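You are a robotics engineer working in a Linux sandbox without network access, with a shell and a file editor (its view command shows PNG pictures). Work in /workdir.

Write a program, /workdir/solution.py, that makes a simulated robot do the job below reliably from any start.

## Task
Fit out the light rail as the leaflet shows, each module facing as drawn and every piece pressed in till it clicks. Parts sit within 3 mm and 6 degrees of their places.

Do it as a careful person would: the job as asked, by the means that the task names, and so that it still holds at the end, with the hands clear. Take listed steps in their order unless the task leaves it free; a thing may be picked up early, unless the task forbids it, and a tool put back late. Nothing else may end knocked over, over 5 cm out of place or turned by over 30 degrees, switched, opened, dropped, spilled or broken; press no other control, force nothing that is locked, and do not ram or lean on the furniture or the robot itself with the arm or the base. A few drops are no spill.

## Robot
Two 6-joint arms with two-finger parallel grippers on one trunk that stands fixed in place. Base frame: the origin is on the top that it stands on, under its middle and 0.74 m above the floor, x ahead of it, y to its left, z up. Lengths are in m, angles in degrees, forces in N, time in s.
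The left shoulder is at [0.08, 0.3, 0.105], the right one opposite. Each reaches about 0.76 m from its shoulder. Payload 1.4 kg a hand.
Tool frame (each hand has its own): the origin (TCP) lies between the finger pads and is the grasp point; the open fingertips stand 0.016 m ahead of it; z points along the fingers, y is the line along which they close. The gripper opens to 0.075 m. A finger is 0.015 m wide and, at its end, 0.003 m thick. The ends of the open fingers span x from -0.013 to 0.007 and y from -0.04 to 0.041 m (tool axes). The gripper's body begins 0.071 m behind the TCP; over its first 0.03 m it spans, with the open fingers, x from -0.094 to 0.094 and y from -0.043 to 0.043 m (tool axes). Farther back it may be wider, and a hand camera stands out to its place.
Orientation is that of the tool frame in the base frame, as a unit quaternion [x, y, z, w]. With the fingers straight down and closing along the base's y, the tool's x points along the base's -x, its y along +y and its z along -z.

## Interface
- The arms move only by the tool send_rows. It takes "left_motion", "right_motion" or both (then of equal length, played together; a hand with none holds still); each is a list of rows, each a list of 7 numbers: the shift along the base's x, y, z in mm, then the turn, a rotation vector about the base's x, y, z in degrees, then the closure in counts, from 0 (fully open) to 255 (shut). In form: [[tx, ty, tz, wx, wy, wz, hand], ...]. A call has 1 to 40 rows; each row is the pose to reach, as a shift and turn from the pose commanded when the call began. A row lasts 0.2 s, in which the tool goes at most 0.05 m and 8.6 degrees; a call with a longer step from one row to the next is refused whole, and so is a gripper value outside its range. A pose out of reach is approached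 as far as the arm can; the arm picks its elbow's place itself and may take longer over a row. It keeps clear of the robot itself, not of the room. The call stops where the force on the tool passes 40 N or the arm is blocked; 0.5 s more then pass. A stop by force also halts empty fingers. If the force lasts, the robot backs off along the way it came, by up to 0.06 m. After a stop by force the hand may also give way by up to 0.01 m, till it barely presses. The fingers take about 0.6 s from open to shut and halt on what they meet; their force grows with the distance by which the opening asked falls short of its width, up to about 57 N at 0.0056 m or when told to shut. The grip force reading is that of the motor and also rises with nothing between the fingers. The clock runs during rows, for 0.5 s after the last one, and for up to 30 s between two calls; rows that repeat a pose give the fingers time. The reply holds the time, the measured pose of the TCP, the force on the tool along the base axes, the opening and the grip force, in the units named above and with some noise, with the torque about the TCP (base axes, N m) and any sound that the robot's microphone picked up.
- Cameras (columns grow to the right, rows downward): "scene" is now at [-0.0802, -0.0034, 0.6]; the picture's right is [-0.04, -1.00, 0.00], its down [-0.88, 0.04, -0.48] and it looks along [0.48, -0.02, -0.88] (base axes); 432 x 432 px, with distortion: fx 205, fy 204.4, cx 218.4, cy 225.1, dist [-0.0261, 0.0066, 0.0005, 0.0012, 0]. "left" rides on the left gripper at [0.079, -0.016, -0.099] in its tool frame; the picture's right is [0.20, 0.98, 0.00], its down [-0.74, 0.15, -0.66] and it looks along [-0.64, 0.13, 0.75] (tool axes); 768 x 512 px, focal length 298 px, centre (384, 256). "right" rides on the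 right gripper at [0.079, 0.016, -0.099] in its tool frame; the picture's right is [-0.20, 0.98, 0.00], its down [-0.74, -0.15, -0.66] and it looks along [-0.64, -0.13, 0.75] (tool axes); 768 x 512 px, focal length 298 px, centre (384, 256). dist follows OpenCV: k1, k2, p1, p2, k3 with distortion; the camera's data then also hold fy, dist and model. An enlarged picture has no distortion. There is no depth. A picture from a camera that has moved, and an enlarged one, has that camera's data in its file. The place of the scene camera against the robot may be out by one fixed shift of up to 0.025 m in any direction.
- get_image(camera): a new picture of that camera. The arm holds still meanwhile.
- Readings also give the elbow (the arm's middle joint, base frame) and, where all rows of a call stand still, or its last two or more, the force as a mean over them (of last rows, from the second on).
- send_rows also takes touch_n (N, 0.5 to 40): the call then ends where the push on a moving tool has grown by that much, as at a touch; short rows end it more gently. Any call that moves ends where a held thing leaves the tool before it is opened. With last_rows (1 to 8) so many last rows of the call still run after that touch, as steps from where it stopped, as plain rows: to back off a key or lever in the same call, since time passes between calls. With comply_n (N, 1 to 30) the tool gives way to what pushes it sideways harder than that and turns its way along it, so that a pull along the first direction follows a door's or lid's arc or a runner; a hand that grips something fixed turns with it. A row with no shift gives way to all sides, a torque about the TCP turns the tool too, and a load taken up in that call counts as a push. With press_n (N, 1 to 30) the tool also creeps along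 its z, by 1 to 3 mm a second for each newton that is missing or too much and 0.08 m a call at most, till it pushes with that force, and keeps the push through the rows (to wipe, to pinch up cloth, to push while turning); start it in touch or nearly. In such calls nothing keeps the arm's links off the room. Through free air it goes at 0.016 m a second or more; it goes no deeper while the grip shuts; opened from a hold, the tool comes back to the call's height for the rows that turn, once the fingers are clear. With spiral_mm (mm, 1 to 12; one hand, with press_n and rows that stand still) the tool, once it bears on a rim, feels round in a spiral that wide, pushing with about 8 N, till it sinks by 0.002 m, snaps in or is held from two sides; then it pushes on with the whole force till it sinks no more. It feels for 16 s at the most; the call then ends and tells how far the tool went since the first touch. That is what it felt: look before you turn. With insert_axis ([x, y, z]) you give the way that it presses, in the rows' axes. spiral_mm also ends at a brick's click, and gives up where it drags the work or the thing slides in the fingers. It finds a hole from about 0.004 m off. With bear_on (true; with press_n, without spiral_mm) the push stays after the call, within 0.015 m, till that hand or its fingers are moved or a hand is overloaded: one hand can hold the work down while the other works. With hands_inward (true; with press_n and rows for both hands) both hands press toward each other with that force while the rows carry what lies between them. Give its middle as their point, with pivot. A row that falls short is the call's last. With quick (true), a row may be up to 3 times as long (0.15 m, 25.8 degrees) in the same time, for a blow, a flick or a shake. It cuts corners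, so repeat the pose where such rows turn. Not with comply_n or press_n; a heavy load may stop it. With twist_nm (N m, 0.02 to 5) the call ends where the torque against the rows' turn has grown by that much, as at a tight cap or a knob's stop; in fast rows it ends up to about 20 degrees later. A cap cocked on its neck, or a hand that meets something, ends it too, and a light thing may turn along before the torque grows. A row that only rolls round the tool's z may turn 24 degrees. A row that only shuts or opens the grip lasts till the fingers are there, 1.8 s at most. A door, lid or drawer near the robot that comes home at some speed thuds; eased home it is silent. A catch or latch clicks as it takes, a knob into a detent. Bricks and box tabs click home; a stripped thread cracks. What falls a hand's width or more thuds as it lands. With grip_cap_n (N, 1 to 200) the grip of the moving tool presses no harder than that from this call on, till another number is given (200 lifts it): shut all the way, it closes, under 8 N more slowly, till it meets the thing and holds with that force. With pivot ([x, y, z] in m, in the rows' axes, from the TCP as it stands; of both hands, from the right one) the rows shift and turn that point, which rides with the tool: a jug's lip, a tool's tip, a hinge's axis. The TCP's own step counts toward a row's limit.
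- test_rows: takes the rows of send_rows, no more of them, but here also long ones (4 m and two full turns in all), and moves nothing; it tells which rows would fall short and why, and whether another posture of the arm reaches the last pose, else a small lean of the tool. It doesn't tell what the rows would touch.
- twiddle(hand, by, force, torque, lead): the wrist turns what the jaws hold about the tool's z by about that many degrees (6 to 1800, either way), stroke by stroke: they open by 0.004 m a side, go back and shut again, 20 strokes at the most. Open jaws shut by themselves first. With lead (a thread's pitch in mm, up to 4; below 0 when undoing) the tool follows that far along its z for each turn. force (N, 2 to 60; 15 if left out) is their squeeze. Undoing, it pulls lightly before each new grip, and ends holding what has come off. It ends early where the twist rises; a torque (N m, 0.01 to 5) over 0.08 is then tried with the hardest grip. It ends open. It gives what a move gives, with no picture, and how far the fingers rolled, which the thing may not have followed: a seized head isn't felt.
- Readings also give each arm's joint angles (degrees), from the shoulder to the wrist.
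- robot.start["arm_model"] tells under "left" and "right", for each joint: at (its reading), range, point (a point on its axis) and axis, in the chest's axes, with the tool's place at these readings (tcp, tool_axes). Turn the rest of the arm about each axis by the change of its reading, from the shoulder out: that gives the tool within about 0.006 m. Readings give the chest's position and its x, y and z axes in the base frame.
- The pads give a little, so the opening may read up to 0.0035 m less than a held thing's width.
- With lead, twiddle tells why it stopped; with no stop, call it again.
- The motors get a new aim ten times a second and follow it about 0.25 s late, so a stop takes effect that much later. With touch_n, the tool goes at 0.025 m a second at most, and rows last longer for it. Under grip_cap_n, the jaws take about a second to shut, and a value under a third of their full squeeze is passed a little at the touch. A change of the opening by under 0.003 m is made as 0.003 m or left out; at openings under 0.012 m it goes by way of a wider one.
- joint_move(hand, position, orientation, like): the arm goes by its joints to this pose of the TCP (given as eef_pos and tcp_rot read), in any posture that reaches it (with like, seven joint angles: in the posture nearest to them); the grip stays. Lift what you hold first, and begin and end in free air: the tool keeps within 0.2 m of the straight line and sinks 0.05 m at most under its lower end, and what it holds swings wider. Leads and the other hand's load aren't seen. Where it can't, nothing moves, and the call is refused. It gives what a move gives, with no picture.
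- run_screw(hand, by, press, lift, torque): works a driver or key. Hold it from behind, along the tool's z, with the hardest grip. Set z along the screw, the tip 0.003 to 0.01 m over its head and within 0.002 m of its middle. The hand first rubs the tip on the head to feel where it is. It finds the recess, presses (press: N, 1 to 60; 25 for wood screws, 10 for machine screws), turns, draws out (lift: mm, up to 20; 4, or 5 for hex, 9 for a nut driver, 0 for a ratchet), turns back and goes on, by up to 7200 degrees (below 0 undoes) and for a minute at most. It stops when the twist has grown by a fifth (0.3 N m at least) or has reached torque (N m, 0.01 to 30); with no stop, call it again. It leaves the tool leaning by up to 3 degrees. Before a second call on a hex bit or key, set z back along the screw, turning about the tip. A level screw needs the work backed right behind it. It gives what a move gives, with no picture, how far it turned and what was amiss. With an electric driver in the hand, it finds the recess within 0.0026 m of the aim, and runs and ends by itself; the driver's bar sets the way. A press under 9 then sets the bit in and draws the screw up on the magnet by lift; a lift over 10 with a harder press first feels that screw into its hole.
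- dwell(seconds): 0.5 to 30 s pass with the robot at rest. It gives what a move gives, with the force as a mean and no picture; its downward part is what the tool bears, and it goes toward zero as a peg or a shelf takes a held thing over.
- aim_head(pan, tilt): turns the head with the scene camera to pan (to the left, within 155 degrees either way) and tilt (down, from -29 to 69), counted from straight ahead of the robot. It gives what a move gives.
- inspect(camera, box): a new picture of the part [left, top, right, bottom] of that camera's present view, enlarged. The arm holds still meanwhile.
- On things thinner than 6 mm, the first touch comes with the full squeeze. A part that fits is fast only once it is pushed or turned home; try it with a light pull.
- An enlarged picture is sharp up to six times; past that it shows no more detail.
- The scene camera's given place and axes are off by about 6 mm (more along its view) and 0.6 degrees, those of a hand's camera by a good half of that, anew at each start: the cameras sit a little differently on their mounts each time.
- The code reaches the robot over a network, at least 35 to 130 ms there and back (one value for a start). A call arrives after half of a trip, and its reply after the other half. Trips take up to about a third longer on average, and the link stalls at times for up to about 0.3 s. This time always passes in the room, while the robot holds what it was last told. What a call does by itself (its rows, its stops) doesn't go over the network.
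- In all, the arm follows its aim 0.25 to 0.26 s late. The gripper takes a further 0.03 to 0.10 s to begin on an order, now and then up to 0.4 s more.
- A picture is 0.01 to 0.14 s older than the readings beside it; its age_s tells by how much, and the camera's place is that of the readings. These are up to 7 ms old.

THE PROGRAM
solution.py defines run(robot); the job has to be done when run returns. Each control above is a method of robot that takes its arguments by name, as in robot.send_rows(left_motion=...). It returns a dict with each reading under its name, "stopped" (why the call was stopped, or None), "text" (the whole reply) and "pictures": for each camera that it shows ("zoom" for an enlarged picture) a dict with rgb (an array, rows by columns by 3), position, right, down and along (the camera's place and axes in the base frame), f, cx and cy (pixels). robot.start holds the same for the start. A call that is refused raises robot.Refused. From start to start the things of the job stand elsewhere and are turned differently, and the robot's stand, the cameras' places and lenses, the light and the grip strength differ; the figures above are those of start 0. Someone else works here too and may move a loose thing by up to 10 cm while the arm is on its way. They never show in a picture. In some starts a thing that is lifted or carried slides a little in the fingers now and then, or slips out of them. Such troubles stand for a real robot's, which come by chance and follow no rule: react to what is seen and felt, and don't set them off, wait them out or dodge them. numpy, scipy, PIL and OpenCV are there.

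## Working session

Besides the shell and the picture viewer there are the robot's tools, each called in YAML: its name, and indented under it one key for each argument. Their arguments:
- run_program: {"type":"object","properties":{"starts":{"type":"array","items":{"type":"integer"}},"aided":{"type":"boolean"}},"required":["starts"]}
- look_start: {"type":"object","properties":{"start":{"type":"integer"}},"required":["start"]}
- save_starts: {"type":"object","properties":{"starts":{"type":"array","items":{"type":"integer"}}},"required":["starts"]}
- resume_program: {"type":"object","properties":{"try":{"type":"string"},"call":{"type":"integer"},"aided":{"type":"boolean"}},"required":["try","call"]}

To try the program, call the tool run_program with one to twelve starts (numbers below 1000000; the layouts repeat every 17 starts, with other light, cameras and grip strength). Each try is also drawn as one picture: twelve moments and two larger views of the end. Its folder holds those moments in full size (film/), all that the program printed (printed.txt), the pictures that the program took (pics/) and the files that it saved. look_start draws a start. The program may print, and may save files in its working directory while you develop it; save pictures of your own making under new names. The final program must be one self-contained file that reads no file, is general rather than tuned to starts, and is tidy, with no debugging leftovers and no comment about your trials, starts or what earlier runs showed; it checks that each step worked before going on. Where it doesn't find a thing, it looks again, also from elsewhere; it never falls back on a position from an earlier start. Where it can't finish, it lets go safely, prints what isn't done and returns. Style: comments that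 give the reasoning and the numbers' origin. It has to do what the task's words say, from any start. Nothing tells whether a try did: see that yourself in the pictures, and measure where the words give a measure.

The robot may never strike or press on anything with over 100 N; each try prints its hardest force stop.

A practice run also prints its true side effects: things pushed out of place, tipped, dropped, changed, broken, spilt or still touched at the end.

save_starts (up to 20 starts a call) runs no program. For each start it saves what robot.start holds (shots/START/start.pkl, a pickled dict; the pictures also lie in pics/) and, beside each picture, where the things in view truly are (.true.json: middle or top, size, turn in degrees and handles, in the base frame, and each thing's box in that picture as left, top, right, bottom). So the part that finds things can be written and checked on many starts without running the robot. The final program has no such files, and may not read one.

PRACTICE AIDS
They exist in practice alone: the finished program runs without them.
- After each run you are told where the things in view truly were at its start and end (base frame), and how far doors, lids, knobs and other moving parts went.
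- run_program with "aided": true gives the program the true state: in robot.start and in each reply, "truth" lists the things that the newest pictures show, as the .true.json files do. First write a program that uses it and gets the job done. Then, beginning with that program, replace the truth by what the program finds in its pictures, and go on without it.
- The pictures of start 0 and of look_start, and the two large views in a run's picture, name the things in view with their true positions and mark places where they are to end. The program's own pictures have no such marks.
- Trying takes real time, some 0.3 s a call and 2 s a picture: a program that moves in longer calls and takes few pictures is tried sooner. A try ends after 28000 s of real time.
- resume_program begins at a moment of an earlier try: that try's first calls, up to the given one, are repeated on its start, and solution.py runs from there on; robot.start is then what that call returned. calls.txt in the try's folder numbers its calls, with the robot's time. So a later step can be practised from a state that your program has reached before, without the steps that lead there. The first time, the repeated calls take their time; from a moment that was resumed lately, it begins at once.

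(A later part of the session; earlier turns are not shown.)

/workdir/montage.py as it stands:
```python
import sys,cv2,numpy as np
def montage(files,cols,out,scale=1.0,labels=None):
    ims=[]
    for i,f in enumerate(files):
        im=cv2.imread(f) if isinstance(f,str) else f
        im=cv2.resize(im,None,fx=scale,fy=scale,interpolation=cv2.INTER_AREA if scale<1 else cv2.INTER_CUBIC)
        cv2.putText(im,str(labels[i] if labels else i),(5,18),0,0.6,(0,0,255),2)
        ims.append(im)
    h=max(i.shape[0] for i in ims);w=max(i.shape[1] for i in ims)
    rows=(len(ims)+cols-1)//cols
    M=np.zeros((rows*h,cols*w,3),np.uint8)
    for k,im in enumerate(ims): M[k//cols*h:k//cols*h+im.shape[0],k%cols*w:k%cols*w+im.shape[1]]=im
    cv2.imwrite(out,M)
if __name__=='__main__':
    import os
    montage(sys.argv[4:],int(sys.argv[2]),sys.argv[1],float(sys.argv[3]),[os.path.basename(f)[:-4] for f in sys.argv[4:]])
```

View /workdir/v/a.png

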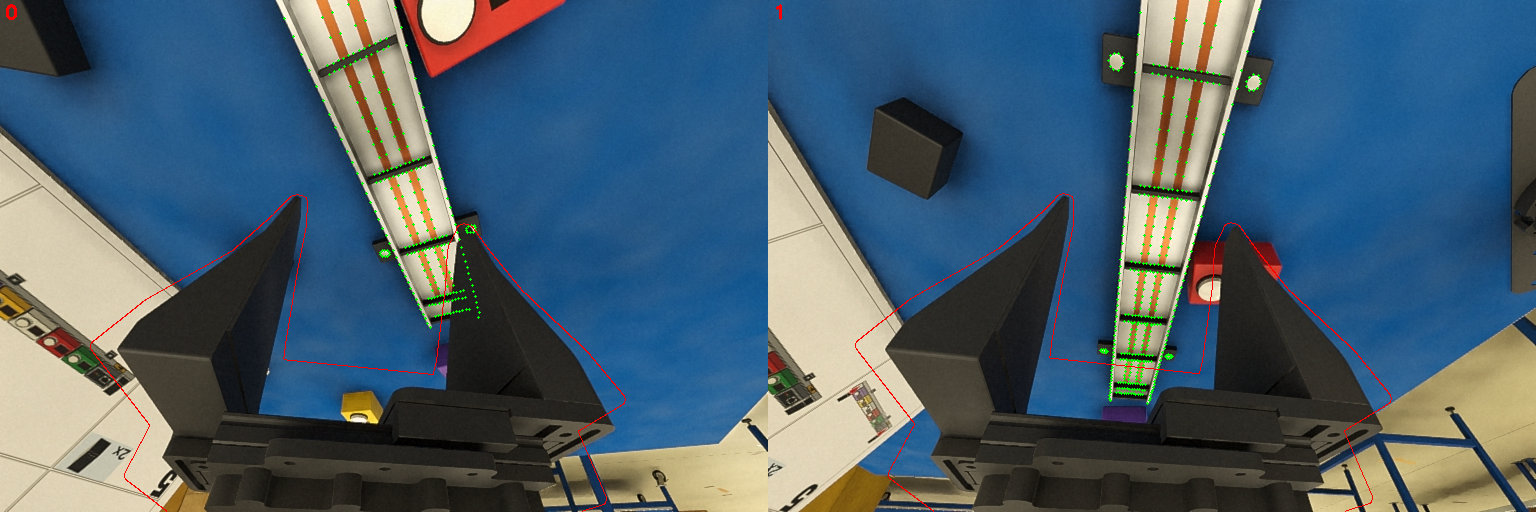

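```bash
cd /workdir && ls && cat src/a_geom.py
```

```text
base.py
dev.py
exp.py
kin.py
kin0.py
montage.py
partfit.pkl
partfit.py
pics
railfit.pkl
railfit.py
runs
shots
solution.py
src
start0
t.py
v
vis0.py
vis1.py
import cv2
import numpy as np
from scipy.optimize import least_squares
from scipy.spatial.transform import Rotation

# ------------------------------------------------------------------ poses
# A pose is a 4 x 4 matrix. Most helpers also take stacks of them.

X, Y, Z = np.eye(3)


def turn(axis, degrees):
    """Rotation matrices about the axis with this index."""
    a = np.radians(degrees)
    R = np.zeros(np.shape(a) + (3, 3))
    i, j = (axis + 1) % 3, (axis + 2) % 3
    R[..., axis, axis] = 1
    R[..., i, i] = R[..., j, j] = np.cos(a)
    R[..., j, i] = np.sin(a)
    R[..., i, j] = -np.sin(a)
    return R


def pose(R=np.eye(3), t=(0, 0, 0)):
    T = np.zeros(np.broadcast_shapes(np.shape(R)[:-2], np.shape(t)[:-1]) + (4, 4))
    T[..., :3, :3], T[..., :3, 3], T[..., 3, 3] = R, t, 1
    return T


def shift(x=0.0, y=0.0, z=0.0):
    return pose(t=(x, y, z))


def flat(x, y, yaw):
    """A pose on the bench top."""
    return pose(turn(2, yaw), np.stack(np.broadcast_arrays(x, y, 0.0), -1))


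def inv(T):
    Rt = np.swapaxes(T[..., :3, :3], -1, -2)
    return pose(Rt, -(Rt @ T[..., :3, 3:])[..., 0])


def apply(T, P):
    """Points P carried by the pose T, or by each pose of a stack."""
    t = T[..., None, :3, 3] if T.ndim > 2 else T[:3, 3]
    return np.asarray(P) @ np.swapaxes(T[..., :3, :3], -1, -2) + t


def nudge(x):
    """The pose for six numbers: a shift (m) and a rotation vector (rad)."""
    x = np.asarray(x, float)
    return pose(Rotation.from_rotvec(x[..., 3:]).as_matrix(), x[..., :3])


def gap(A, B):
    """The six numbers that lead from pose A to pose B, in A's axes."""
    T = inv(A) @ B
    return np.concatenate([T[..., :3, 3], Rotation.from_matrix(T[..., :3, :3]).as_rotvec()], -1)


def spread(mm, degrees):
    """Standard deviations for such six numbers."""
    return np.r_[np.broadcast_to(mm, 3) / 1000, np.radians(np.broadcast_to(degrees, 3))]


def heading(v):
    return np.degrees(np.arctan2(v[..., 1], v[..., 0]))


def norm(v):
    return np.linalg.norm(v, axis=-1)


def unit(v):
    return v / (norm(v)[..., None] + 1e-12)


def ramp(x, zero, one):
    return np.clip((x - zero) / (one - zero), 0, 1)


def line(a, b, n):
    """The middles of n equal pieces of the line from a to b."""
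    t = (np.arange(n)[:, None] + 0.5) / n
    return np.array(a) * (1 - t) + np.array(b) * t


# ------------------------------------------------------------------ the arm
# Lengths and limits are those of robot.start["arm_model"], written out so that the inverse has a
# closed form. Joints, the same for both arms: swing, shoulder, elbow, wrist pitch, wrist side, roll.

SIDE = {"left": 1, "right": -1}
UPPER_ARM = 0.264
FOREARM = np.array([0.245, 0, 0.06])
WRIST_LINK = 0.074
WRIST_TO_TCP = np.array([0.044, 0, 0.1663])
LOWEST = np.array([-148, -88, 16, -88, -88, -118.0])     # the elbow is straight at 14
HIGHEST = np.array([148, 118, 175, 88, 88, 118.0])
DOWN = np.diag([-1.0, 1, -1])


def arm_foot(side):
    return np.array([0.06, 0.3 * SIDE[side], 0.0])


def arm_frames(side, q):
    """Poses of the upper arm, the forearm, the wrist link, the wrist and the tool."""
    q = np.asarray(q, float)
    swing = turn(2, q[..., 0])
    upper = pose(swing @ turn(1, q[..., 1]), arm_foot(side) + swing @ [0.02, 0, 0.105])
    fore = upper @ pose(turn(1, q[..., 2] - 90), UPPER_ARM * Z)
    link = fore @ pose(turn(1, q[..., 3] - 90), FOREARM)
    wrist = link @ pose(turn(0, q[..., 4]), -WRIST_LINK * Z)
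    tool = wrist @ pose(turn(2, q[..., 5]) @ DOWN) @ pose(t=WRIST_TO_TCP)
    return upper, fore, link, wrist, tool


def forward(side, q):
    return arm_frames(side, q)[-1]


def inverse(side, T):
    """Joint angles, elbow up, for tool poses; not a number where a pose is too far."""
    w = T[..., :3, 3] - T[..., :3, :3] @ WRIST_TO_TCP - arm_foot(side) - 0.105 * Z
    swing = heading(w)
    R = turn(2, -swing) @ T[..., :3, :3]
    aside = np.degrees(np.arcsin(np.clip(R[..., 1, 2], -1, 1)))
    pitch = np.degrees(np.arctan2(-R[..., 0, 2], -R[..., 2, 2]))
    roll = heading((turn(0, -aside) @ turn(1, -pitch) @ R @ DOWN)[..., 0])
    out = norm(w[..., :2]) - 0.02 + WRIST_LINK * np.sin(np.radians(pitch))
    up = w[..., 2] + WRIST_LINK * np.cos(np.radians(pitch))
    a, b = UPPER_ARM, norm(FOREARM)
    with np.errstate(invalid="ignore"):
        bend = np.arccos((out ** 2 + up ** 2 - a * a - b * b) / (2 * a * b))
    shoulder = np.degrees(np.arctan2(out, up) - np.arctan2(b * np.sin(bend), a + b * np.cos(bend)))
    elbow = np.degrees(bend + np.arctan2(FOREARM[2], FOREARM[0]))
    return np.stack([swing, shoulder, elbow, pitch + 180 - shoulder - elbow, aside, roll], -1)


def slack(q):
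    """Degrees left to the nearest joint limit."""
    return np.nan_to_num(np.minimum(q - LOWEST, HIGHEST - q).min(-1), nan=-99)
```

```bash
cd /workdir && cat src/b_things.py && cat dev.py
```

```text
# ------------------------------------------------------------------ the things
# Sizes are measured in close-up pictures, with a module's 58 x 40 mm as the scale.
# A part's frame is at the middle of its body: x along the rail, toward a module's button or the
# feed's lamps, and z up as it sits in the rail. The rail's frame is on the bench under its middle,
# x from the feed's end to the other end; the yellow arrow is then on the wall at -y.

MODULE = np.array([0.029, 0.020, 0.013])          # half sizes
CAP = np.array([0.011, 0.020, 0.0155])
ROUNDING = 0.0018
BUTTON_X, BUTTON_HEIGHT = 0.0145, 0.005
PITCH = 0.062                                     # 58 mm, 1 mm of play and a divider of 3 mm
DIVIDERS = np.r_[-0.212, PITCH * np.arange(-3, 4), 0.212]
RAIL_END, WALL_IN, WALL_OUT = 0.2135, 0.0205, 0.0232
FLOOR, COPPER_TOP, DIVIDER_TOP, WALL_TOP = 0.007, 0.0074, 0.0126, 0.016
SCREWS = [np.array([x, y, 0.006]) for x in (-0.124, 0.124) for y in (-0.033, 0.033)]
LABEL = np.array([[-0.181, -WALL_OUT, 0.002], [-0.153, -WALL_OUT, 0.0125]])
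# The leaflet's frame is under the middle of its stand; the board faces -y and leans back.
BOARD_FOOT, BOARD_TOP, BOARD_HALF = np.array([0, -0.0965, 0]), np.array([0, 0.045, 0.265]), 0.21

# What the leaflet shows, in the order of its steps: name, colour, slot counted from the arrow's
# end. The feed's socket and every display are toward that end; the caps' ribs are up.
BUILD = [("feed module", "grey", 1), ("green module", "green", 2), ("red module", "red", 3),
         ("white module", "white", 4), ("yellow module", "yellow", 5),
         ("purple module", "purple", 6), ("first end cap", "dark", 0),
         ("second end cap", "dark", 7)]


class Edges:
    """Points on the edges that a thing shows: where, the way along the edge, the way out of the
    colour that it bounds, how deep that colour is, and whether the edge is part of the outline."""

    def __init__(self):
        self.rows = []

    def add(self, points, along, out, colour, depth, outline=False, weight=1.0):
        self.rows += [(p, along, out, colour, depth, outline, weight) for p in points]

    def box(self, half, eye, colour):
        """The outline of a rounded box: the rays from the eye graze the rounding of some edges."""
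        core = half - ROUNDING
        for k, along in enumerate(np.eye(3)):
            across = np.eye(3)[[k - 1, k - 2]]
            for signs in ((1, 1), (1, -1), (-1, 1), (-1, -1)):
                middle = core * (signs @ across)
                out = unit(np.cross(along, middle - eye))
                out *= np.sign(out @ middle)
                if np.all(across @ out * signs >= 0):
                    ends = middle + np.outer([-1, 1], along) * (core[k] - 0.001)
                    self.add(line(*ends, round(core[k] / 0.0015)) + ROUNDING * out,
                             along, out, colour, 0.003, outline=True)

    def rectangle(self, x0, x1, y, z, outward, colour, depth):
        for x, s in ((x0, -1), (x1, 1)):
            self.add(line((x, 0.001 - y, z), (x, y - 0.001, z), 8), Y, X * s * outward, colour, depth)
            self.add(line((x0 + 0.001, s * y, z), (x1 - 0.001, s * y, z), 9), X, Y * s * outward,
                     colour, depth)

    def arc(self, centre, radius, towards, half_angle, outward, colour, depth, n=14):
        for out in turn(2, towards + np.linspace(-half_angle, half_angle, n))[:, :, 0]:
            self.add([centre + radius * out], np.array([-out[1], out[0], 0]), out * outward,
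                     colour, depth)

    def include(self, other, T, weight):
        R = T[:3, :3]
        self.rows += [(R @ p + T[:3, 3], R @ along, R @ out, colour, depth, False, w * weight)
                      for p, along, out, colour, depth, _, w in other.rows]

    def table(self):
        names = ("at", "along", "out", "colour", "depth", "outline", "weight")
        return {name: np.array(column) for name, column in zip(names, zip(*self.rows))}


class Part:
    def __init__(self, name, colour, slot):
        self.name, self.colour, self.slot = name, colour, slot
        self.is_cap = colour == "dark"
        self.half = CAP if self.is_cap else MODULE
        self.T = None             # in the base frame; None while it is not found
        self.top_known = False    # whether the face that belongs up has been told from its opposite
        self.in_rail = None       # pose in the rail's frame, once it is there

    def seat(self):
        return shift(DIVIDERS[self.slot:self.slot + 2].mean(), 0, FLOOR + self.half[2])

    def edges(self, eye):
        e, top = Edges(), self.half[2]
        e.box(self.half, eye, self.colour)
        if self.is_cap or eye[2] - top < 0.2 * norm(eye):
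            return e
        if self.colour == "grey":
            e.rectangle(-0.025, 0.025, 0.015, top, -1, "light", 0.002)       # the dark label
            e.rectangle(-0.021, -0.0028, 0.0085, top, 1, "white", 0.001)     # the socket's frame
        else:
            e.rectangle(-0.0254, -0.0015, 0.009, top, -1, self.colour, 0.002)    # the display
            near = heading(eye - BUTTON_X * X)
            e.arc(np.array([BUTTON_X, 0, top]), 0.0117, near, 80, -1, self.colour, 0.0012)
            if self.colour != "white":
                e.arc(np.array([BUTTON_X, 0, top + BUTTON_HEIGHT]), 0.01, near + 180, 95, 1,
                      "white", 0.003)
        return e

    def boxes(self, T):
        """The space that it fills, as pairs of a pose and half sizes."""
        if self.colour in ("dark", "grey"):
            return [(T, self.half)]
        button = T @ shift(BUTTON_X, 0, self.half[2] + BUTTON_HEIGHT / 2)
        return [(T, self.half), (button, np.array([0.0105, 0.0105, BUTTON_HEIGHT / 2]))]

    def lowest(self, R):
        """How far it reaches below its middle when turned by R."""
        return np.abs(R[..., 2, :]) @ (self.half - ROUNDING) + ROUNDING

    def resting(self, face, x, y, yaw):
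        """Poses on the bench; face turns the part so that the wanted side is up."""
        return flat(x, y, yaw) @ pose(face, self.lowest(face) * Z)


UPRIGHT = np.eye(3)
ON_END = [turn(1, -90), turn(1, 90)]
ON_SIDE = [turn(0, 90), turn(0, -90)]
OVERTURNED = turn(0, 180)


class Rail:
    def __init__(self, parts):
        self.parts, self.T = parts, None

    def fitted(self):
        return [p for p in self.parts if p.in_rail is not None]

    def edges(self, eye):
        e, taken = Edges(), [p.slot for p in self.fitted()]
        for slot in range(8):
            if slot in taken:
                continue
            a, b = DIVIDERS[slot:slot + 2]
            # The floor mirrors a divider, so its foot is a less sure edge than its top.
            for x, s in ((a + 0.0015, 1), (b - 0.0015, -1)):
                z, weight = (COPPER_TOP, 0.6) if s * (eye[0] - x) > 0 else (DIVIDER_TOP, 1.0)
                e.add(line((x, -0.017, z), (x, 0.017, z), 12), Y, X * s, "dark", 0.0015,
                      weight=weight)
            if 0 < slot < 7:
                for y, s in ((-0.009, -1), (-0.004, 1), (0.004, -1), (0.009, 1)):
                    e.add(line((a + 0.007, y, COPPER_TOP), (b - 0.007, y, COPPER_TOP), 6), X, Y * s,
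                          "copper", 0.002)
        for s in (-1, 1):
            e.add(line((-0.21, s * WALL_OUT, WALL_TOP), (0.21, s * WALL_OUT, WALL_TOP), 60), X,
                  Y * s, "white", 0.0012, outline=True)
            for y in (-0.0218, 0.0218):
                e.add([(s * RAIL_END, y, WALL_TOP)], Y, X * s, "white", 0.003, outline=True)
        for screw in SCREWS:
            e.arc(screw, 0.0034, 0, 162, 1, "white", 0.0017, n=10)
        for p in self.fitted():
            e.include(p.edges(apply(inv(p.in_rail), eye)), p.in_rail, 0.5)
        return e

    def walls(self, T):
        half = np.array([RAIL_END, (WALL_OUT - WALL_IN) / 2, WALL_TOP / 2])
        return [(T @ shift(0, s * (WALL_IN + half[1]), half[2]), half) for s in (-1, 1)]

    def boxes(self, T):
        body = (T @ shift(z=WALL_TOP / 2), np.array([RAIL_END, WALL_OUT, WALL_TOP / 2]))
        feet = [(T @ shift(x, 0, 0.003), np.array([0.01, 0.043, 0.003])) for x in (-0.124, 0.124)]
        return [body] + feet


def leaflet_boxes(T):
    """The board, and the stand behind it as steps under the board."""
    up = BOARD_TOP - BOARD_FOOT
    board = T @ pose(turn(0, -heading(up[[2, 1]])), (BOARD_FOOT + BOARD_TOP) / 2)
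    boxes = [(board, np.array([BOARD_HALF, 0.004, norm(up) / 2]))]
    for share in (0.3, 0.6, 0.9):
        _, front, top = BOARD_FOOT + share * up
        half = np.array([BOARD_HALF, (-BOARD_FOOT[1] - front) / 2, top / 2])
        boxes.append((T @ shift(0, front + half[1], half[2]), half))
    return boxes


# ------------------------------------------------------------------ the robot's own shape
# Taken from pictures of the hand and the trunk. A finger is a wedge; each of its sections gives
# z, the least and the greatest x, and the thickness, in the tool's frame.

TIP = 0.016
FINGER = np.array([[TIP, -0.006, 0.006, 0.003], [0.0, -0.017, 0.007, 0.006],
                   [-0.025, -0.042, 0.008, 0.013], [-0.049, -0.088, 0.009, 0.026],
                   [-0.062, -0.094, 0.009, 0.030]])
PALM = np.array([[x, y, z] for x in (-0.094, 0.009) for y in (-0.047, 0.047)
                 for z in (-0.062, -0.085)])
FULL_OPENING = 0.075


def balls(points, radius):
    return np.c_[points, np.full(len(points), radius)]


def hand_balls(side, opening):
    """The hand as balls (x, y, z, radius) in the tool's frame: fingers first, then its bulk."""
    fingers = []
    for z in (0.0145, 0.009, 0.002, -0.008, -0.02, -0.035, -0.056):
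        low, high, thick = (np.interp(-z, -FINGER[:, 0], FINGER[:, k]) for k in (1, 2, 3))
        radius = min(thick / 2, 0.008)
        for x in np.linspace(low + radius, high - radius, 3):
            fingers += [(x, s * (opening / 2 + thick - radius), z, radius) for s in (-1, 1)]
    y = -0.018 * SIDE[side]
    bulk = [balls([(x, y, -0.076) for x in (-0.082, -0.044, -0.006) for y in (-0.034, 0, 0.034)],
                  0.015),
            balls(line((-0.044, 0, -0.085), (-0.044, 0, -0.19), 3), 0.034),
            balls(line((-0.015, 0, -0.115), (0.08, y, -0.11), 4), 0.009),
            balls([(0.088, y, -0.11)], 0.019)]
    return np.array(fingers), np.vstack(bulk)


LINK_BALLS = [balls(line((0, 0, 0.02), (0, 0, 0.29), 6), 0.043),
              np.vstack([balls(line((-0.01, 0, 0.055), (0.27, 0, 0.06), 6), 0.043)]),
              balls([(0.04, 0, -0.03), (0.045, 0, -0.074), (0.075, 0, -0.074)], 0.037)]
TRUNK_BALLS = np.vstack([balls([(0, 0, 0.012)], 0.058), balls([(0, 0, 0.07)], 0.045),
                         balls(line((0, 0, 0.09), (-0.16, 0, 0.56), 16), 0.026)])


def placed(T, some):
    radii = np.broadcast_to(some[:, 3:], T.shape[:-2] + (len(some), 1))
    return np.concatenate([apply(T, some[:, :3]), radii], -1)


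def foot_balls(side):
    return balls(arm_foot(side) + line((0, 0, 0), (0.015, 0, 0.13), 3), 0.052)


def foot_plate(side):
    return pose(t=arm_foot(side) + 0.004 * Z), np.array([0.04, 0.102, 0.004])


def arm_balls(side, q, opening):
    frames = arm_frames(side, q)
    links = [placed(T, some) for T, some in zip(frames, LINK_BALLS)]
    return np.vstack(links + [placed(frames[-1], np.vstack(hand_balls(side, opening))),
                              foot_balls(side)])

# offline helpers
import glob,pickle,sys,time,json,os
from montage import montage
for _f in sorted(glob.glob('/workdir/src/[a-h]_*.py')): exec(compile(open(_f).read(),_f,'exec'))
np.set_printoptions(precision=4,suppress=True,linewidth=170)
def bgr(p): return np.ascontiguousarray(p.rgb[...,::-1].clip(0,255).astype(np.uint8))
def draw(im,p,thing,T,blockers=[],col=(0,255,0),r=1):
    e=visible_edges(thing,T,p,blockers)
    for u in p.pixels(apply(T,e['at'])): cv2.circle(im,tuple(u.round().astype(int).tolist()),r,col,-1)
    return im
def fmt(x): return '[%s | %s]'%(' '.join('%.2f'%v for v in x[:3]*1000),' '.join('%.2f'%v for v in np.degrees(x[3:])))
```

```bash
cd /workdir && cat src/c_vision.py && cat base.py kin.py exp.py
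```

```text
# ------------------------------------------------------------------ seeing
# Colours are told by ratios, which brightness and a mild colour cast leave alone. Each map goes
# from 0 to 1. Upright faces mirror the blue bench, so the neutral colours allow some blue.

def blueness(r, b):
    return (b - r) / (b + r + 20)


COLOURS = {
    "bench": lambda r, g, b: (ramp(blueness(r, b), 0.25, 0.42) * ramp(g / (r + 5), 1.0, 1.3)
                              * ramp(b / (g + 5), 0.95, 1.15)),
    "copper": lambda r, g, b: (ramp(blueness(r, b), -0.18, -0.35) * ramp(g / (r + 5), 0.3, 0.42)
                               * ramp(g / (r + 5), 0.87, 0.77)),
    "white": lambda r, g, b: (ramp(np.minimum(r, b), 60, 140) * ramp(g / (r + 5), 0.75, 0.85)
                              * ramp(blueness(r, b), 0.35, 0.2)),
    "paper": lambda r, g, b: ramp(np.minimum(r, g), 90, 130) * ramp(b / (r + 5), 0.68, 0.78),
    "dark": lambda r, g, b: ramp(np.maximum(r, g), 115, 80) * ramp(abs(blueness(r, b)), 0.42, 0.25),
    "grey": lambda r, g, b: ramp(abs(blueness(r, b)), 0.35, 0.2) * ramp(g, 30, 60) * ramp(g, 225, 185),
    "red": lambda r, g, b: ramp((r - np.maximum(g, b)) / (r + 30), 0.38, 0.52),
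    "green": lambda r, g, b: ramp((g - np.maximum(r, b)) / (g + 30), 0.05, 0.2),
    "yellow": lambda r, g, b: ramp(blueness(r, b), -0.25, -0.42) * ramp(g / (r + 5), 0.62, 0.72),
    "purple": lambda r, g, b: (ramp((r - g) / (r + 30), 0.0, 0.12)
                               * ramp((b - g) / (b + 30), 0.15, 0.3)),
    "light": lambda r, g, b: np.minimum(g / 150, 1),
}


def sample(image, uv, outside=np.nan):
    """The image at the pixels uv, an array of at least two rows of points."""
    out = cv2.remap(image, uv.reshape(-1, uv.shape[-2], 2).astype(np.float32), None,
                    cv2.INTER_LINEAR, borderMode=cv2.BORDER_CONSTANT, borderValue=(outside,) * 3)
    return out.reshape(uv.shape[:-1] + image.shape[2:])


class Picture:
    """An undistorted picture, the pose T of its camera, and where the robot hides the view."""

    def __init__(self, data):
        self.rgb = data["rgb"].astype(np.float32)
        self.f, self.centre = data["f"], np.array([data["cx"], data["cy"]]) - 0.5
        axes = Rotation.from_matrix(np.c_[data["right"], data["down"], data["along"]])
        self.T = pose(axes.as_matrix(), data["position"])
        self.hidden = np.zeros(self.rgb.shape[:2], np.float32)
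        self.maps = {}

    @property
    def eye(self):
        return self.T[:3, 3]

    def pixels(self, P):
        C = (P - self.eye) @ self.T[:3, :3]
        return np.clip(self.centre + self.f * C[..., :2] / np.maximum(C[..., 2:], 1e-3), -9e3, 9e3)

    def hide_hull(self, P, margin):
        hull = cv2.convexHull(self.pixels(P).astype(np.int32))
        cv2.fillConvexPoly(self.hidden, hull, 1)
        cv2.polylines(self.hidden, [hull], True, 1, max(1, round(2 * margin * self.f)))

    def hide_balls(self, some, margin):
        for ball in some:
            way = ball[:3] - self.eye
            if unit(way) @ self.T[:3, 2] > 0.45:
                a = unit(np.cross(way, self.T[:3, 0]))
                rim = turn(2, np.arange(0, 360, 30))[:, :2, 0] @ [a, np.cross(unit(way), a)]
                self.hide_hull(ball[:3] + rim * (ball[3] + margin), 0)

    def hide_hand(self, tool, opening):
        # The margin covers the 3 mm by which the camera may sit off its given place.
        for s in (-1, 1):
            rings = [[(x, s * (opening / 2 + y), z) for x in (low, high) for y in (0, thick)]
                     for z, low, high, thick in FINGER]
            for a, b in zip(rings, rings[1:]):
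                self.hide_hull(apply(tool, a + b), 0.015)
        self.hide_hull(apply(tool, PALM), 0.015)

    def map(self, colour, blur=0):
        """How much each pixel is of this colour; not a number where the robot hides it."""
        if (colour, blur) not in self.maps:
            m = COLOURS[colour](*cv2.split(cv2.GaussianBlur(self.rgb, (0, 0), 0.7)))
            m = cv2.GaussianBlur(m, (0, 0), blur) if blur else m
            self.maps[colour, blur] = np.where(self.hidden > 0, np.nan, m).astype(np.float32)
        return self.maps[colour, blur]

    def read(self, colour, P, blur=0):
        return sample(self.map(colour, blur), self.pixels(P))


def behind(P, eye, boxes):
    """Which of the points P some box hides from the eye. A box doesn't hide its own surface."""
    hit = np.zeros(len(P), bool)
    for T, half in boxes:
        start, way = apply(inv(T), eye), (P - eye) @ T[:3, :3] + 1e-12
        a, b = (-half - start) / way, (half - start) / way
        enter, leave = np.minimum(a, b).max(1), np.maximum(a, b).min(1)
        hit |= ((leave - enter) * norm(way) > 0.0015) & (enter < 1 - 0.002 / norm(way)) & (leave > 0)
    return hit


def visible_edges(thing, T, picture, blockers):
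    edges = thing.edges(apply(inv(T), picture.eye)).table()
    P = apply(T, edges["at"])
    if isinstance(thing, Rail):
        blockers = blockers + thing.walls(T) + [(T @ p.in_rail, p.half - 0.0008)
                                                for p in thing.fitted()]
    keep = ~behind(P, picture.eye, blockers)
    return {name: column[keep] for name, column in edges.items()}


def likeness(picture, edges, poses, blur=0, on_bench=True):
    """For each pose, the sum over the edges of how well their two sides match, and how many of the
    edges are in view. A loose thing's outline should have the bench outside it."""
    total, count = np.zeros(len(poses)), np.zeros(len(poses))
    for colour in set(edges["colour"]):
        for outline in (False, True):
            k = (edges["colour"] == colour) & (edges["outline"] == outline)
            if k.any():
                at, out, depth = edges["at"][k], edges["out"][k], edges["depth"][k, None]
                inner = picture.read(colour, apply(poses, at - out * depth), blur)
                beyond = apply(poses, at + out * np.maximum(depth, 0.0025 * outline))
                if outline and on_bench:
                    match = inner * picture.read("bench", beyond, blur)
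                else:
                    match = inner - picture.read(colour, beyond, blur)
                total += np.nansum(match, 1)
                count += np.isfinite(match).sum(1)
    return total, count


def evolve(score, T, sigma, rounds=7, size=300):
    """The best pose near T, by drawing poses and narrowing in on the best tenth of them."""
    draw = np.random.default_rng(0)
    mean, cover = np.zeros(6), np.eye(6)
    for k in range(rounds):
        x = draw.multivariate_normal(mean, cover, size)
        x[0] = mean
        best = x[np.argsort(-score(T @ nudge(x * sigma), k / rounds))[:size // 10]]
        mean, cover = best.mean(0), 1.2 * np.cov(best.T) + 0.1 * cover
    return T @ nudge(mean * sigma)


def search(picture, thing, T, sigma, blockers, frame=None, on_bench=True):
    """Coarse fit by colours. The uncertainty sigma is that of the given frame, else of T."""
    frame = T if frame is None else frame
    edges, rest = visible_edges(thing, T, picture, blockers), inv(frame) @ T
    widest = min(sigma[:3].max() / 2, 0.003) * picture.f / norm(frame[:3, 3] - picture.eye)

    def score(frames, progress):
        blur = round(widest * (1 - progress) ** 2)
        total, count = likeness(picture, edges, frames @ rest, blur, on_bench)
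        return total - 0.15 * count

    return evolve(score, frame, sigma) @ rest


def find_edges(picture, edges, T, reach):
    """Looks across each expected edge, up to reach pixels, for the sharpest step out of its colour.
    Gives the steps' pixels, the directions looked along, which were in view and which found."""
    P = apply(T, edges["at"])
    uv = picture.pixels(P)
    along, out = (picture.pixels(P + 1e-4 * edges[k] @ T[:3, :3].T) - uv for k in ("along", "out"))
    across = unit(along[:, ::-1] * [1, -1])
    across *= np.sign((across * out).sum(1))[:, None]
    offsets = np.arange(-reach - 2, reach + 2.1, 0.5)
    strip = uv[:, None] + across[:, None] * offsets[:, None]
    colour = np.zeros(strip.shape[:2])
    for name in set(edges["colour"]):
        k = edges["colour"] == name
        colour[k] = sample(picture.map(name), strip[k])
    rgb = sample(picture.rgb, strip, 0)
    step = norm(rgb[:, :-4] - rgb[:, 4:])
    before, here, after = step[:, 1:-3], step[:, 2:-2], step[:, 3:-1]
    leaves = np.clip(np.nan_to_num(colour[:, :-8] - colour[:, 8:]), 0, 0.6)
    gain = here * leaves * (here >= before) * (here >= after)
    k = np.arange(len(P)), gain.argmax(1)
    peak = 0.25 * (before[k] - after[k]) / (before[k] - 2 * here[k] + after[k] - 1e-6)
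    in_view = np.isfinite(colour).all(1) & ((P - picture.eye) @ picture.T[:3, 2] > 0.03)
    found = in_view & (gain[k] > 2.5)
    return uv + across * (offsets[k[1] + 4] + peak * found)[:, None], across, in_view, found


class Fit:
    """A thing's pose T, fitted to its edges in some pictures, starting from a pose that is good to
    sigma in the given frame. share is the part of the edges in view that agree with the result,
    count their number, and doubt the standard deviations that remain."""

    def __init__(self, pictures, thing, T, sigma, blockers, frame=None, reaches=(6, 4, 2.5, 1.5)):
        frame = T if frame is None else frame
        rest, x = inv(frame) @ T, np.zeros(6)
        for reach in reaches:
            now = frame @ nudge(x) @ rest
            views = []
            for picture in pictures:
                # An enlarged picture is searched over more of its pixels, though a smaller angle.
                wide = reach * np.sqrt(max(picture.f / pictures[0].f, 1))
                edges = visible_edges(thing, now, picture, blockers)
                uv, across, in_view, found = find_edges(picture, edges, now, wide)
                views.append((picture, apply(rest, edges["at"][found]), uv[found], across[found],
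                              edges["weight"][found], wide, in_view.sum()))
            for _ in range(4):
                F = frame @ nudge(x)
                H, g, self.count = np.diag(sigma ** -2.0), -x / sigma ** 2, 0
                for picture, at, uv, across, weight, wide, _ in views:
                    P = apply(F, at)
                    miss = ((uv - picture.pixels(P)) * across).sum(1)
                    C = apply(inv(picture.T), P)
                    pull = np.c_[across, -(across * C[:, :2]).sum(1) / C[:, 2]] * picture.f / C[:, 2:]
                    pull = pull @ picture.T[:3, :3].T @ F[:3, :3]
                    J = np.c_[pull, np.cross(at, pull)]
                    w = weight ** 2 / (1 + (3 * miss / wide) ** 2)
                    H, g = H + J.T @ (J * w[:, None]), g + J.T @ (w * miss)
                    self.count += int((abs(miss) < 0.6 * wide).sum())
                x = x + np.linalg.solve(H, g)
        self.T = frame @ nudge(x) @ rest
        self.share = self.count / max(sum(view[-1] for view in views), 1)
        self.doubt = np.sqrt(np.diag(np.linalg.inv(H)))

import numpy as np, cv2, time, pickle
from scipy.spatial.transform import Rotation as Rot
np.set_printoptions(precision=4,suppress=True,linewidth=170)
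def rv(v): return cv2.Rodrigues(np.array(v,float))[0]
def lg(R): return Rot.from_matrix(R).as_rotvec()
def pose(R=np.eye(3),t=(0,0,0)):
    T=np.eye(4);T[:3,:3]=R;T[:3,3]=t;return T
def Rz(d): return rv([0,0,np.radians(d)])
def Ry(d): return rv([0,np.radians(d),0])
def Rx(d): return rv([np.radians(d),0,0])
DOWN=np.diag([-1.,1,-1])
def tcp(r,h): return pose(Rot.from_quat(r[h+'_tcp_rot']).as_matrix(),r[h+'_eef_pos'])
def rows_to(T0,T1,grip,step=0.03,ang=7,hold=0):
    d=T1[:3,3]-T0[:3,3];w=np.degrees(lg(T1[:3,:3]@T0[:3,:3].T))
    n=int(max(1,np.ceil(np.linalg.norm(d)/step),np.ceil(np.linalg.norm(w)/ang)))
    rows=[[*(d*1000*k/n),*(w*k/n),grip] for k in range(1,n+1)]
    return [[float(x) for x in r] for r in rows+[rows[-1]]*hold]
def proj(p,c):
    d=np.array(p)-c['position']
    return c['cx']+c['f']*d@c['right']/(d@c['along']), c['cy']+c['f']*d@c['down']/(d@c['along'])
SIDE={'left':1,'right':-1}
LOW=np.array([-148,-88,2,-88,-88,-118.]);HIGH=np.array([148,118,175,88,88,118.])
def rots(axis,deg):
    a=np.radians(deg);c,s=np.cos(a),np.sin(a)
    R=np.zeros(np.shape(a)+(3,3));i,j=(axis+1)%3,(axis+2)%3
    R[...,axis,axis]=1;R[...,i,i]=c;R[...,j,j]=c;R[...,j,i]=s;R[...,i,j]=-s
    return R
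def fk(h,q):
    q=np.asarray(q,float)
    Y=rots(2,q[...,0]);p=np.array([.06,.3*SIDE[h],.105])+Y@[.02,0,0]
    p=p+Y@rots(1,q[...,1])@[0,0,.264]
    p=p+Y@rots(1,q[...,1]+q[...,2]-90)@[.245,0,.06]
    R=Y@rots(1,q[...,1]+q[...,2]+q[...,3]-180)
    p=p+R@[0,0,-.074]
    R=R@rots(0,q[...,4])@rots(2,q[...,5])@DOWN
    T=np.zeros(q.shape[:-1]+(4,4));T[...,:3,:3]=R;T[...,:3,3]=p+R@[.044,0,.1663];T[...,3,3]=1
    return T
def ik(h,T):
    R=T[...,:3,:3];W=T[...,:3,3]-R@[.044,0,.1663]-[.06,.3*SIDE[h],.105]
    yaw=np.degrees(np.arctan2(W[...,1],W[...,0]))
    R=rots(2,-yaw)@R
    side=np.degrees(np.arcsin(np.clip(R[...,1,2],-1,1)));pitch=np.degrees(np.arctan2(-R[...,0,2],-R[...,2,2]))
    R=rots(0,-side)@rots(1,-pitch)@R@DOWN
    roll=np.degrees(np.arctan2(R[...,1,0],R[...,0,0]))
    x=np.hypot(W[...,0],W[...,1])-.02+.074*np.sin(np.radians(pitch));z=W[...,2]+.074*np.cos(np.radians(pitch))
    a,b=.264,np.hypot(.245,.06)
    with np.errstate(invalid='ignore'): bend=np.arccos((x*x+z*z-a*a-b*b)/(2*a*b))
    q2=np.degrees(np.arctan2(x,z)-np.arctan2(b*np.sin(bend),a+b*np.cos(bend)))
    q3=np.degrees(bend+np.arctan2(.06,.245))
    return np.stack([yaw,q2,q3,pitch+180-q2-q3,side,roll],-1)
def joints(r,h):
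    j=r[h+'_joint angles'];s=SIDE[h]
    return np.array([-s*j[0],j[1],j[3],j[4],s*(j[5]-90),s*j[6]])
def run(robot):
    r=robot.start;log=[]
    def go(h,q1):
        nonlocal r
        q0=ik(h,tcp(r,h));T0=tcp(r,h);q1=np.array(q1,float)
        n=int(np.abs(q1-q0).max()/5)+2
        rows=[]
        for k in range(1,n+1):
            M=fk(h,q0+(q1-q0)*k/n);rows.append([*((M-T0)[:3,3]*1000),*np.degrees(lg(M[:3,:3]@T0[:3,:3].T)),0])
        r=robot.send_rows(**{h+'_motion':[[float(x) for x in w] for w in rows+rows[-1:]*2]})
        log.append((h,robot.get_image(camera=h)['pictures'][h],r))
    go('left',[0,-10,100,75,0,0])
    go('right',[0,-10,100,75,0,0])
    go('right',[100,-30,110,85,0,0])
    go('right',[80,-30,110,80,0,0])
    go('right',[10,0,80,80,0,0])
    go('left',[-60,10,80,80,0,0])
    for pan in (-80,-27,27,80):
        r=robot.aim_head(pan=pan,tilt=60);print(list(r['pictures']))
        log.append(('scene',robot.inspect(camera='scene',box=[0,0,432,432])['pictures']['zoom'],r))
    pickle.dump(log,open('log.pkl','wb'))
```

```bash
cd /workdir && ls runs shots/12 shots/12/pics v | head -120; cat montage.py; python -c "
import pickle,json
s=pickle.load(open('shots/12/start.pkl','rb'))
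print(s.keys())
print(s['text'])
print(json.dumps(json.load(open([f for f in __import__('glob').glob('shots/12/pics/*scene*.true.json')][0])))[:2500])
"
```

```text
runs:
002_start1
003_start6
004_start6
005_start12
006_start12
007_start12
008_start12
009_start12

shots/12:
pics
start.pkl

shots/12/pics:
000_left.json
000_left.png
000_left.true.json
000_right.json
000_right.png
000_right.true.json
000_scene.json
000_scene.png
000_scene.true.json

v:
a.png
b.png
c.png
m1.png
import sys,cv2,numpy as np
def montage(files,cols,out,scale=1.0,labels=None):
    ims=[]
    for i,f in enumerate(files):
        im=cv2.imread(f) if isinstance(f,str) else f
        im=cv2.resize(im,None,fx=scale,fy=scale,interpolation=cv2.INTER_AREA if scale<1 else cv2.INTER_CUBIC)
        cv2.putText(im,str(labels[i] if labels else i),(5,18),0,0.6,(0,0,255),2)
        ims.append(im)
    h=max(i.shape[0] for i in ims);w=max(i.shape[1] for i in ims)
    rows=(len(ims)+cols-1)//cols
    M=np.zeros((rows*h,cols*w,3),np.uint8)
    for k,im in enumerate(ims): M[k//cols*h:k//cols*h+im.shape[0],k%cols*w:k%cols*w+im.shape[1]]=im
    cv2.imwrite(out,M)
if __name__=='__main__':
    import os
    montage(sys.argv[4:],int(sys.argv[2]),sys.argv[1],float(sys.argv[3]),[os.path.basename(f)[:-4] for f in sys.argv[4:]])
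dict_keys(['stopped', 'text', 'clock', 'left_eef_pos', 'left_tcp_rot', 'left_ft_force', 'left_wrist_torque', 'left_gripper_width', 'left_grasp_force', 'left_joint angles', 'left_elbow', 'right_eef_pos', 'right_tcp_rot', 'right_ft_force', 'right_wrist_torque', 'right_gripper_width', 'right_grasp_force', 'right_joint angles', 'right_elbow', 'chest position', 'chest axes', 'head pan, tilt', 'pictures', 'arm_model'])
clock: 0.0
left_eef_pos: [0.3963, 0.2956, 0.1128]
left_tcp_rot: [-0.001, 1.0, -0.004, -0.01]
left_ft_force: [0.0, 0.9, 0.2]
left_wrist_torque: [0.0, 0.0, -0.03]
left_gripper_width: 0.0752
left_grasp_force: 0.0
left_joint angles: [0.5, 25.3, 0.0, 76.5, 79.3, 89.6, 0.7]
left_elbow: [0.1929, 0.299, 0.344]
right_eef_pos: [0.3976, -0.2954, 0.1191]
right_tcp_rot: [0.001, 1.0, 0.004, -0.015]
right_ft_force: [-0.4, 0.2, 0.3]
right_wrist_torque: [0.02, 0.0, -0.03]
right_gripper_width: 0.0752
right_grasp_force: 0.0
right_joint angles: [0.5, 26.3, 0.0, 73.7, 81.6, 89.6, 0.6]
right_elbow: [0.1968, -0.299, 0.3421]
chest position: [0.0, -0.0001, 0.1049]
chest axes: [[1.0, 0.0, 0.0], [0.0, 1.0, 0.0], [0.0, 0.0, 1.0]]
head pan, tilt: [4.8, 62.1]
{"time_s": 0.0, "things": [{"name": "feed module", "centre": [0.221, -0.057, 0.013], "size": [0.058, 0.04, 0.026], "yaw": -138.0, "tilt": 0, "foot_top_z": [0.0, 0.026], "box": [242, 214, 267, 240]}, {"name": "green light module", "centre": [0.17, -0.197, 0.016], "size": [0.058, 0.04, 0.032], "yaw": -19.0, "tilt": 0, "foot_top_z": [0.0, 0.033], "box": [296, 234, 318, 261]}, {"name": "red light module", "centre": [0.264, 0.224, 0.016], "size": [0.058, 0.04, 0.032], "yaw": -38.0, "tilt": 0, "foot_top_z": [0.0, 0.033], "box": [143, 195, 169, 219]}, {"name": "white light module", "centre": [-0.059, 0.134, 0.016], "size": [0.058, 0.04, 0.032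], "yaw": 137.0, "tilt": 0, "foot_top_z": [0.0, 0.033], "box": [151, 314, 183, 347]}, {"name": "yellow light module", "centre": [0.681, 0.337, 0.016], "size": [0.058, 0.04, 0.032], "yaw": -141.0, "tilt": 0, "foot_top_z": [0.0, 0.033]}, {"name": "purple light module", "centre": [0.51, 0.389, 0.016], "size": [0.058, 0.04, 0.032], "yaw": -35.0, "tilt": 0, "foot_top_z": [0.0, 0.033], "box": [112, 134, 135, 154]}, {"name": "end cap", "centre": [0.471, 0.166, 0.011], "size": [0.022, 0.04, 0.031], "yaw": 56.0, "tilt": 90, "foot_top_z": [0.0, 0.022], "box": [178, 149, 194, 164]}, {"name": "end cap", "centre": [0.358, 0.04, 0.011], "size": [0.022, 0.04, 0.031], "yaw": 105.0, "tilt": 90, "foot_top_z": [0.0, 0.022], "box": [216, 178, 229, 193]}, {"name": "light rail leaflet", "centre": [0.557, -0.009, 0.133], "size": [0.42, 0.193, 0.265], "yaw": -138.0, "tilt": 0, "foot_top_z": [0.0, 0.265], "box": [183, 26, 328, 195]}]}
```

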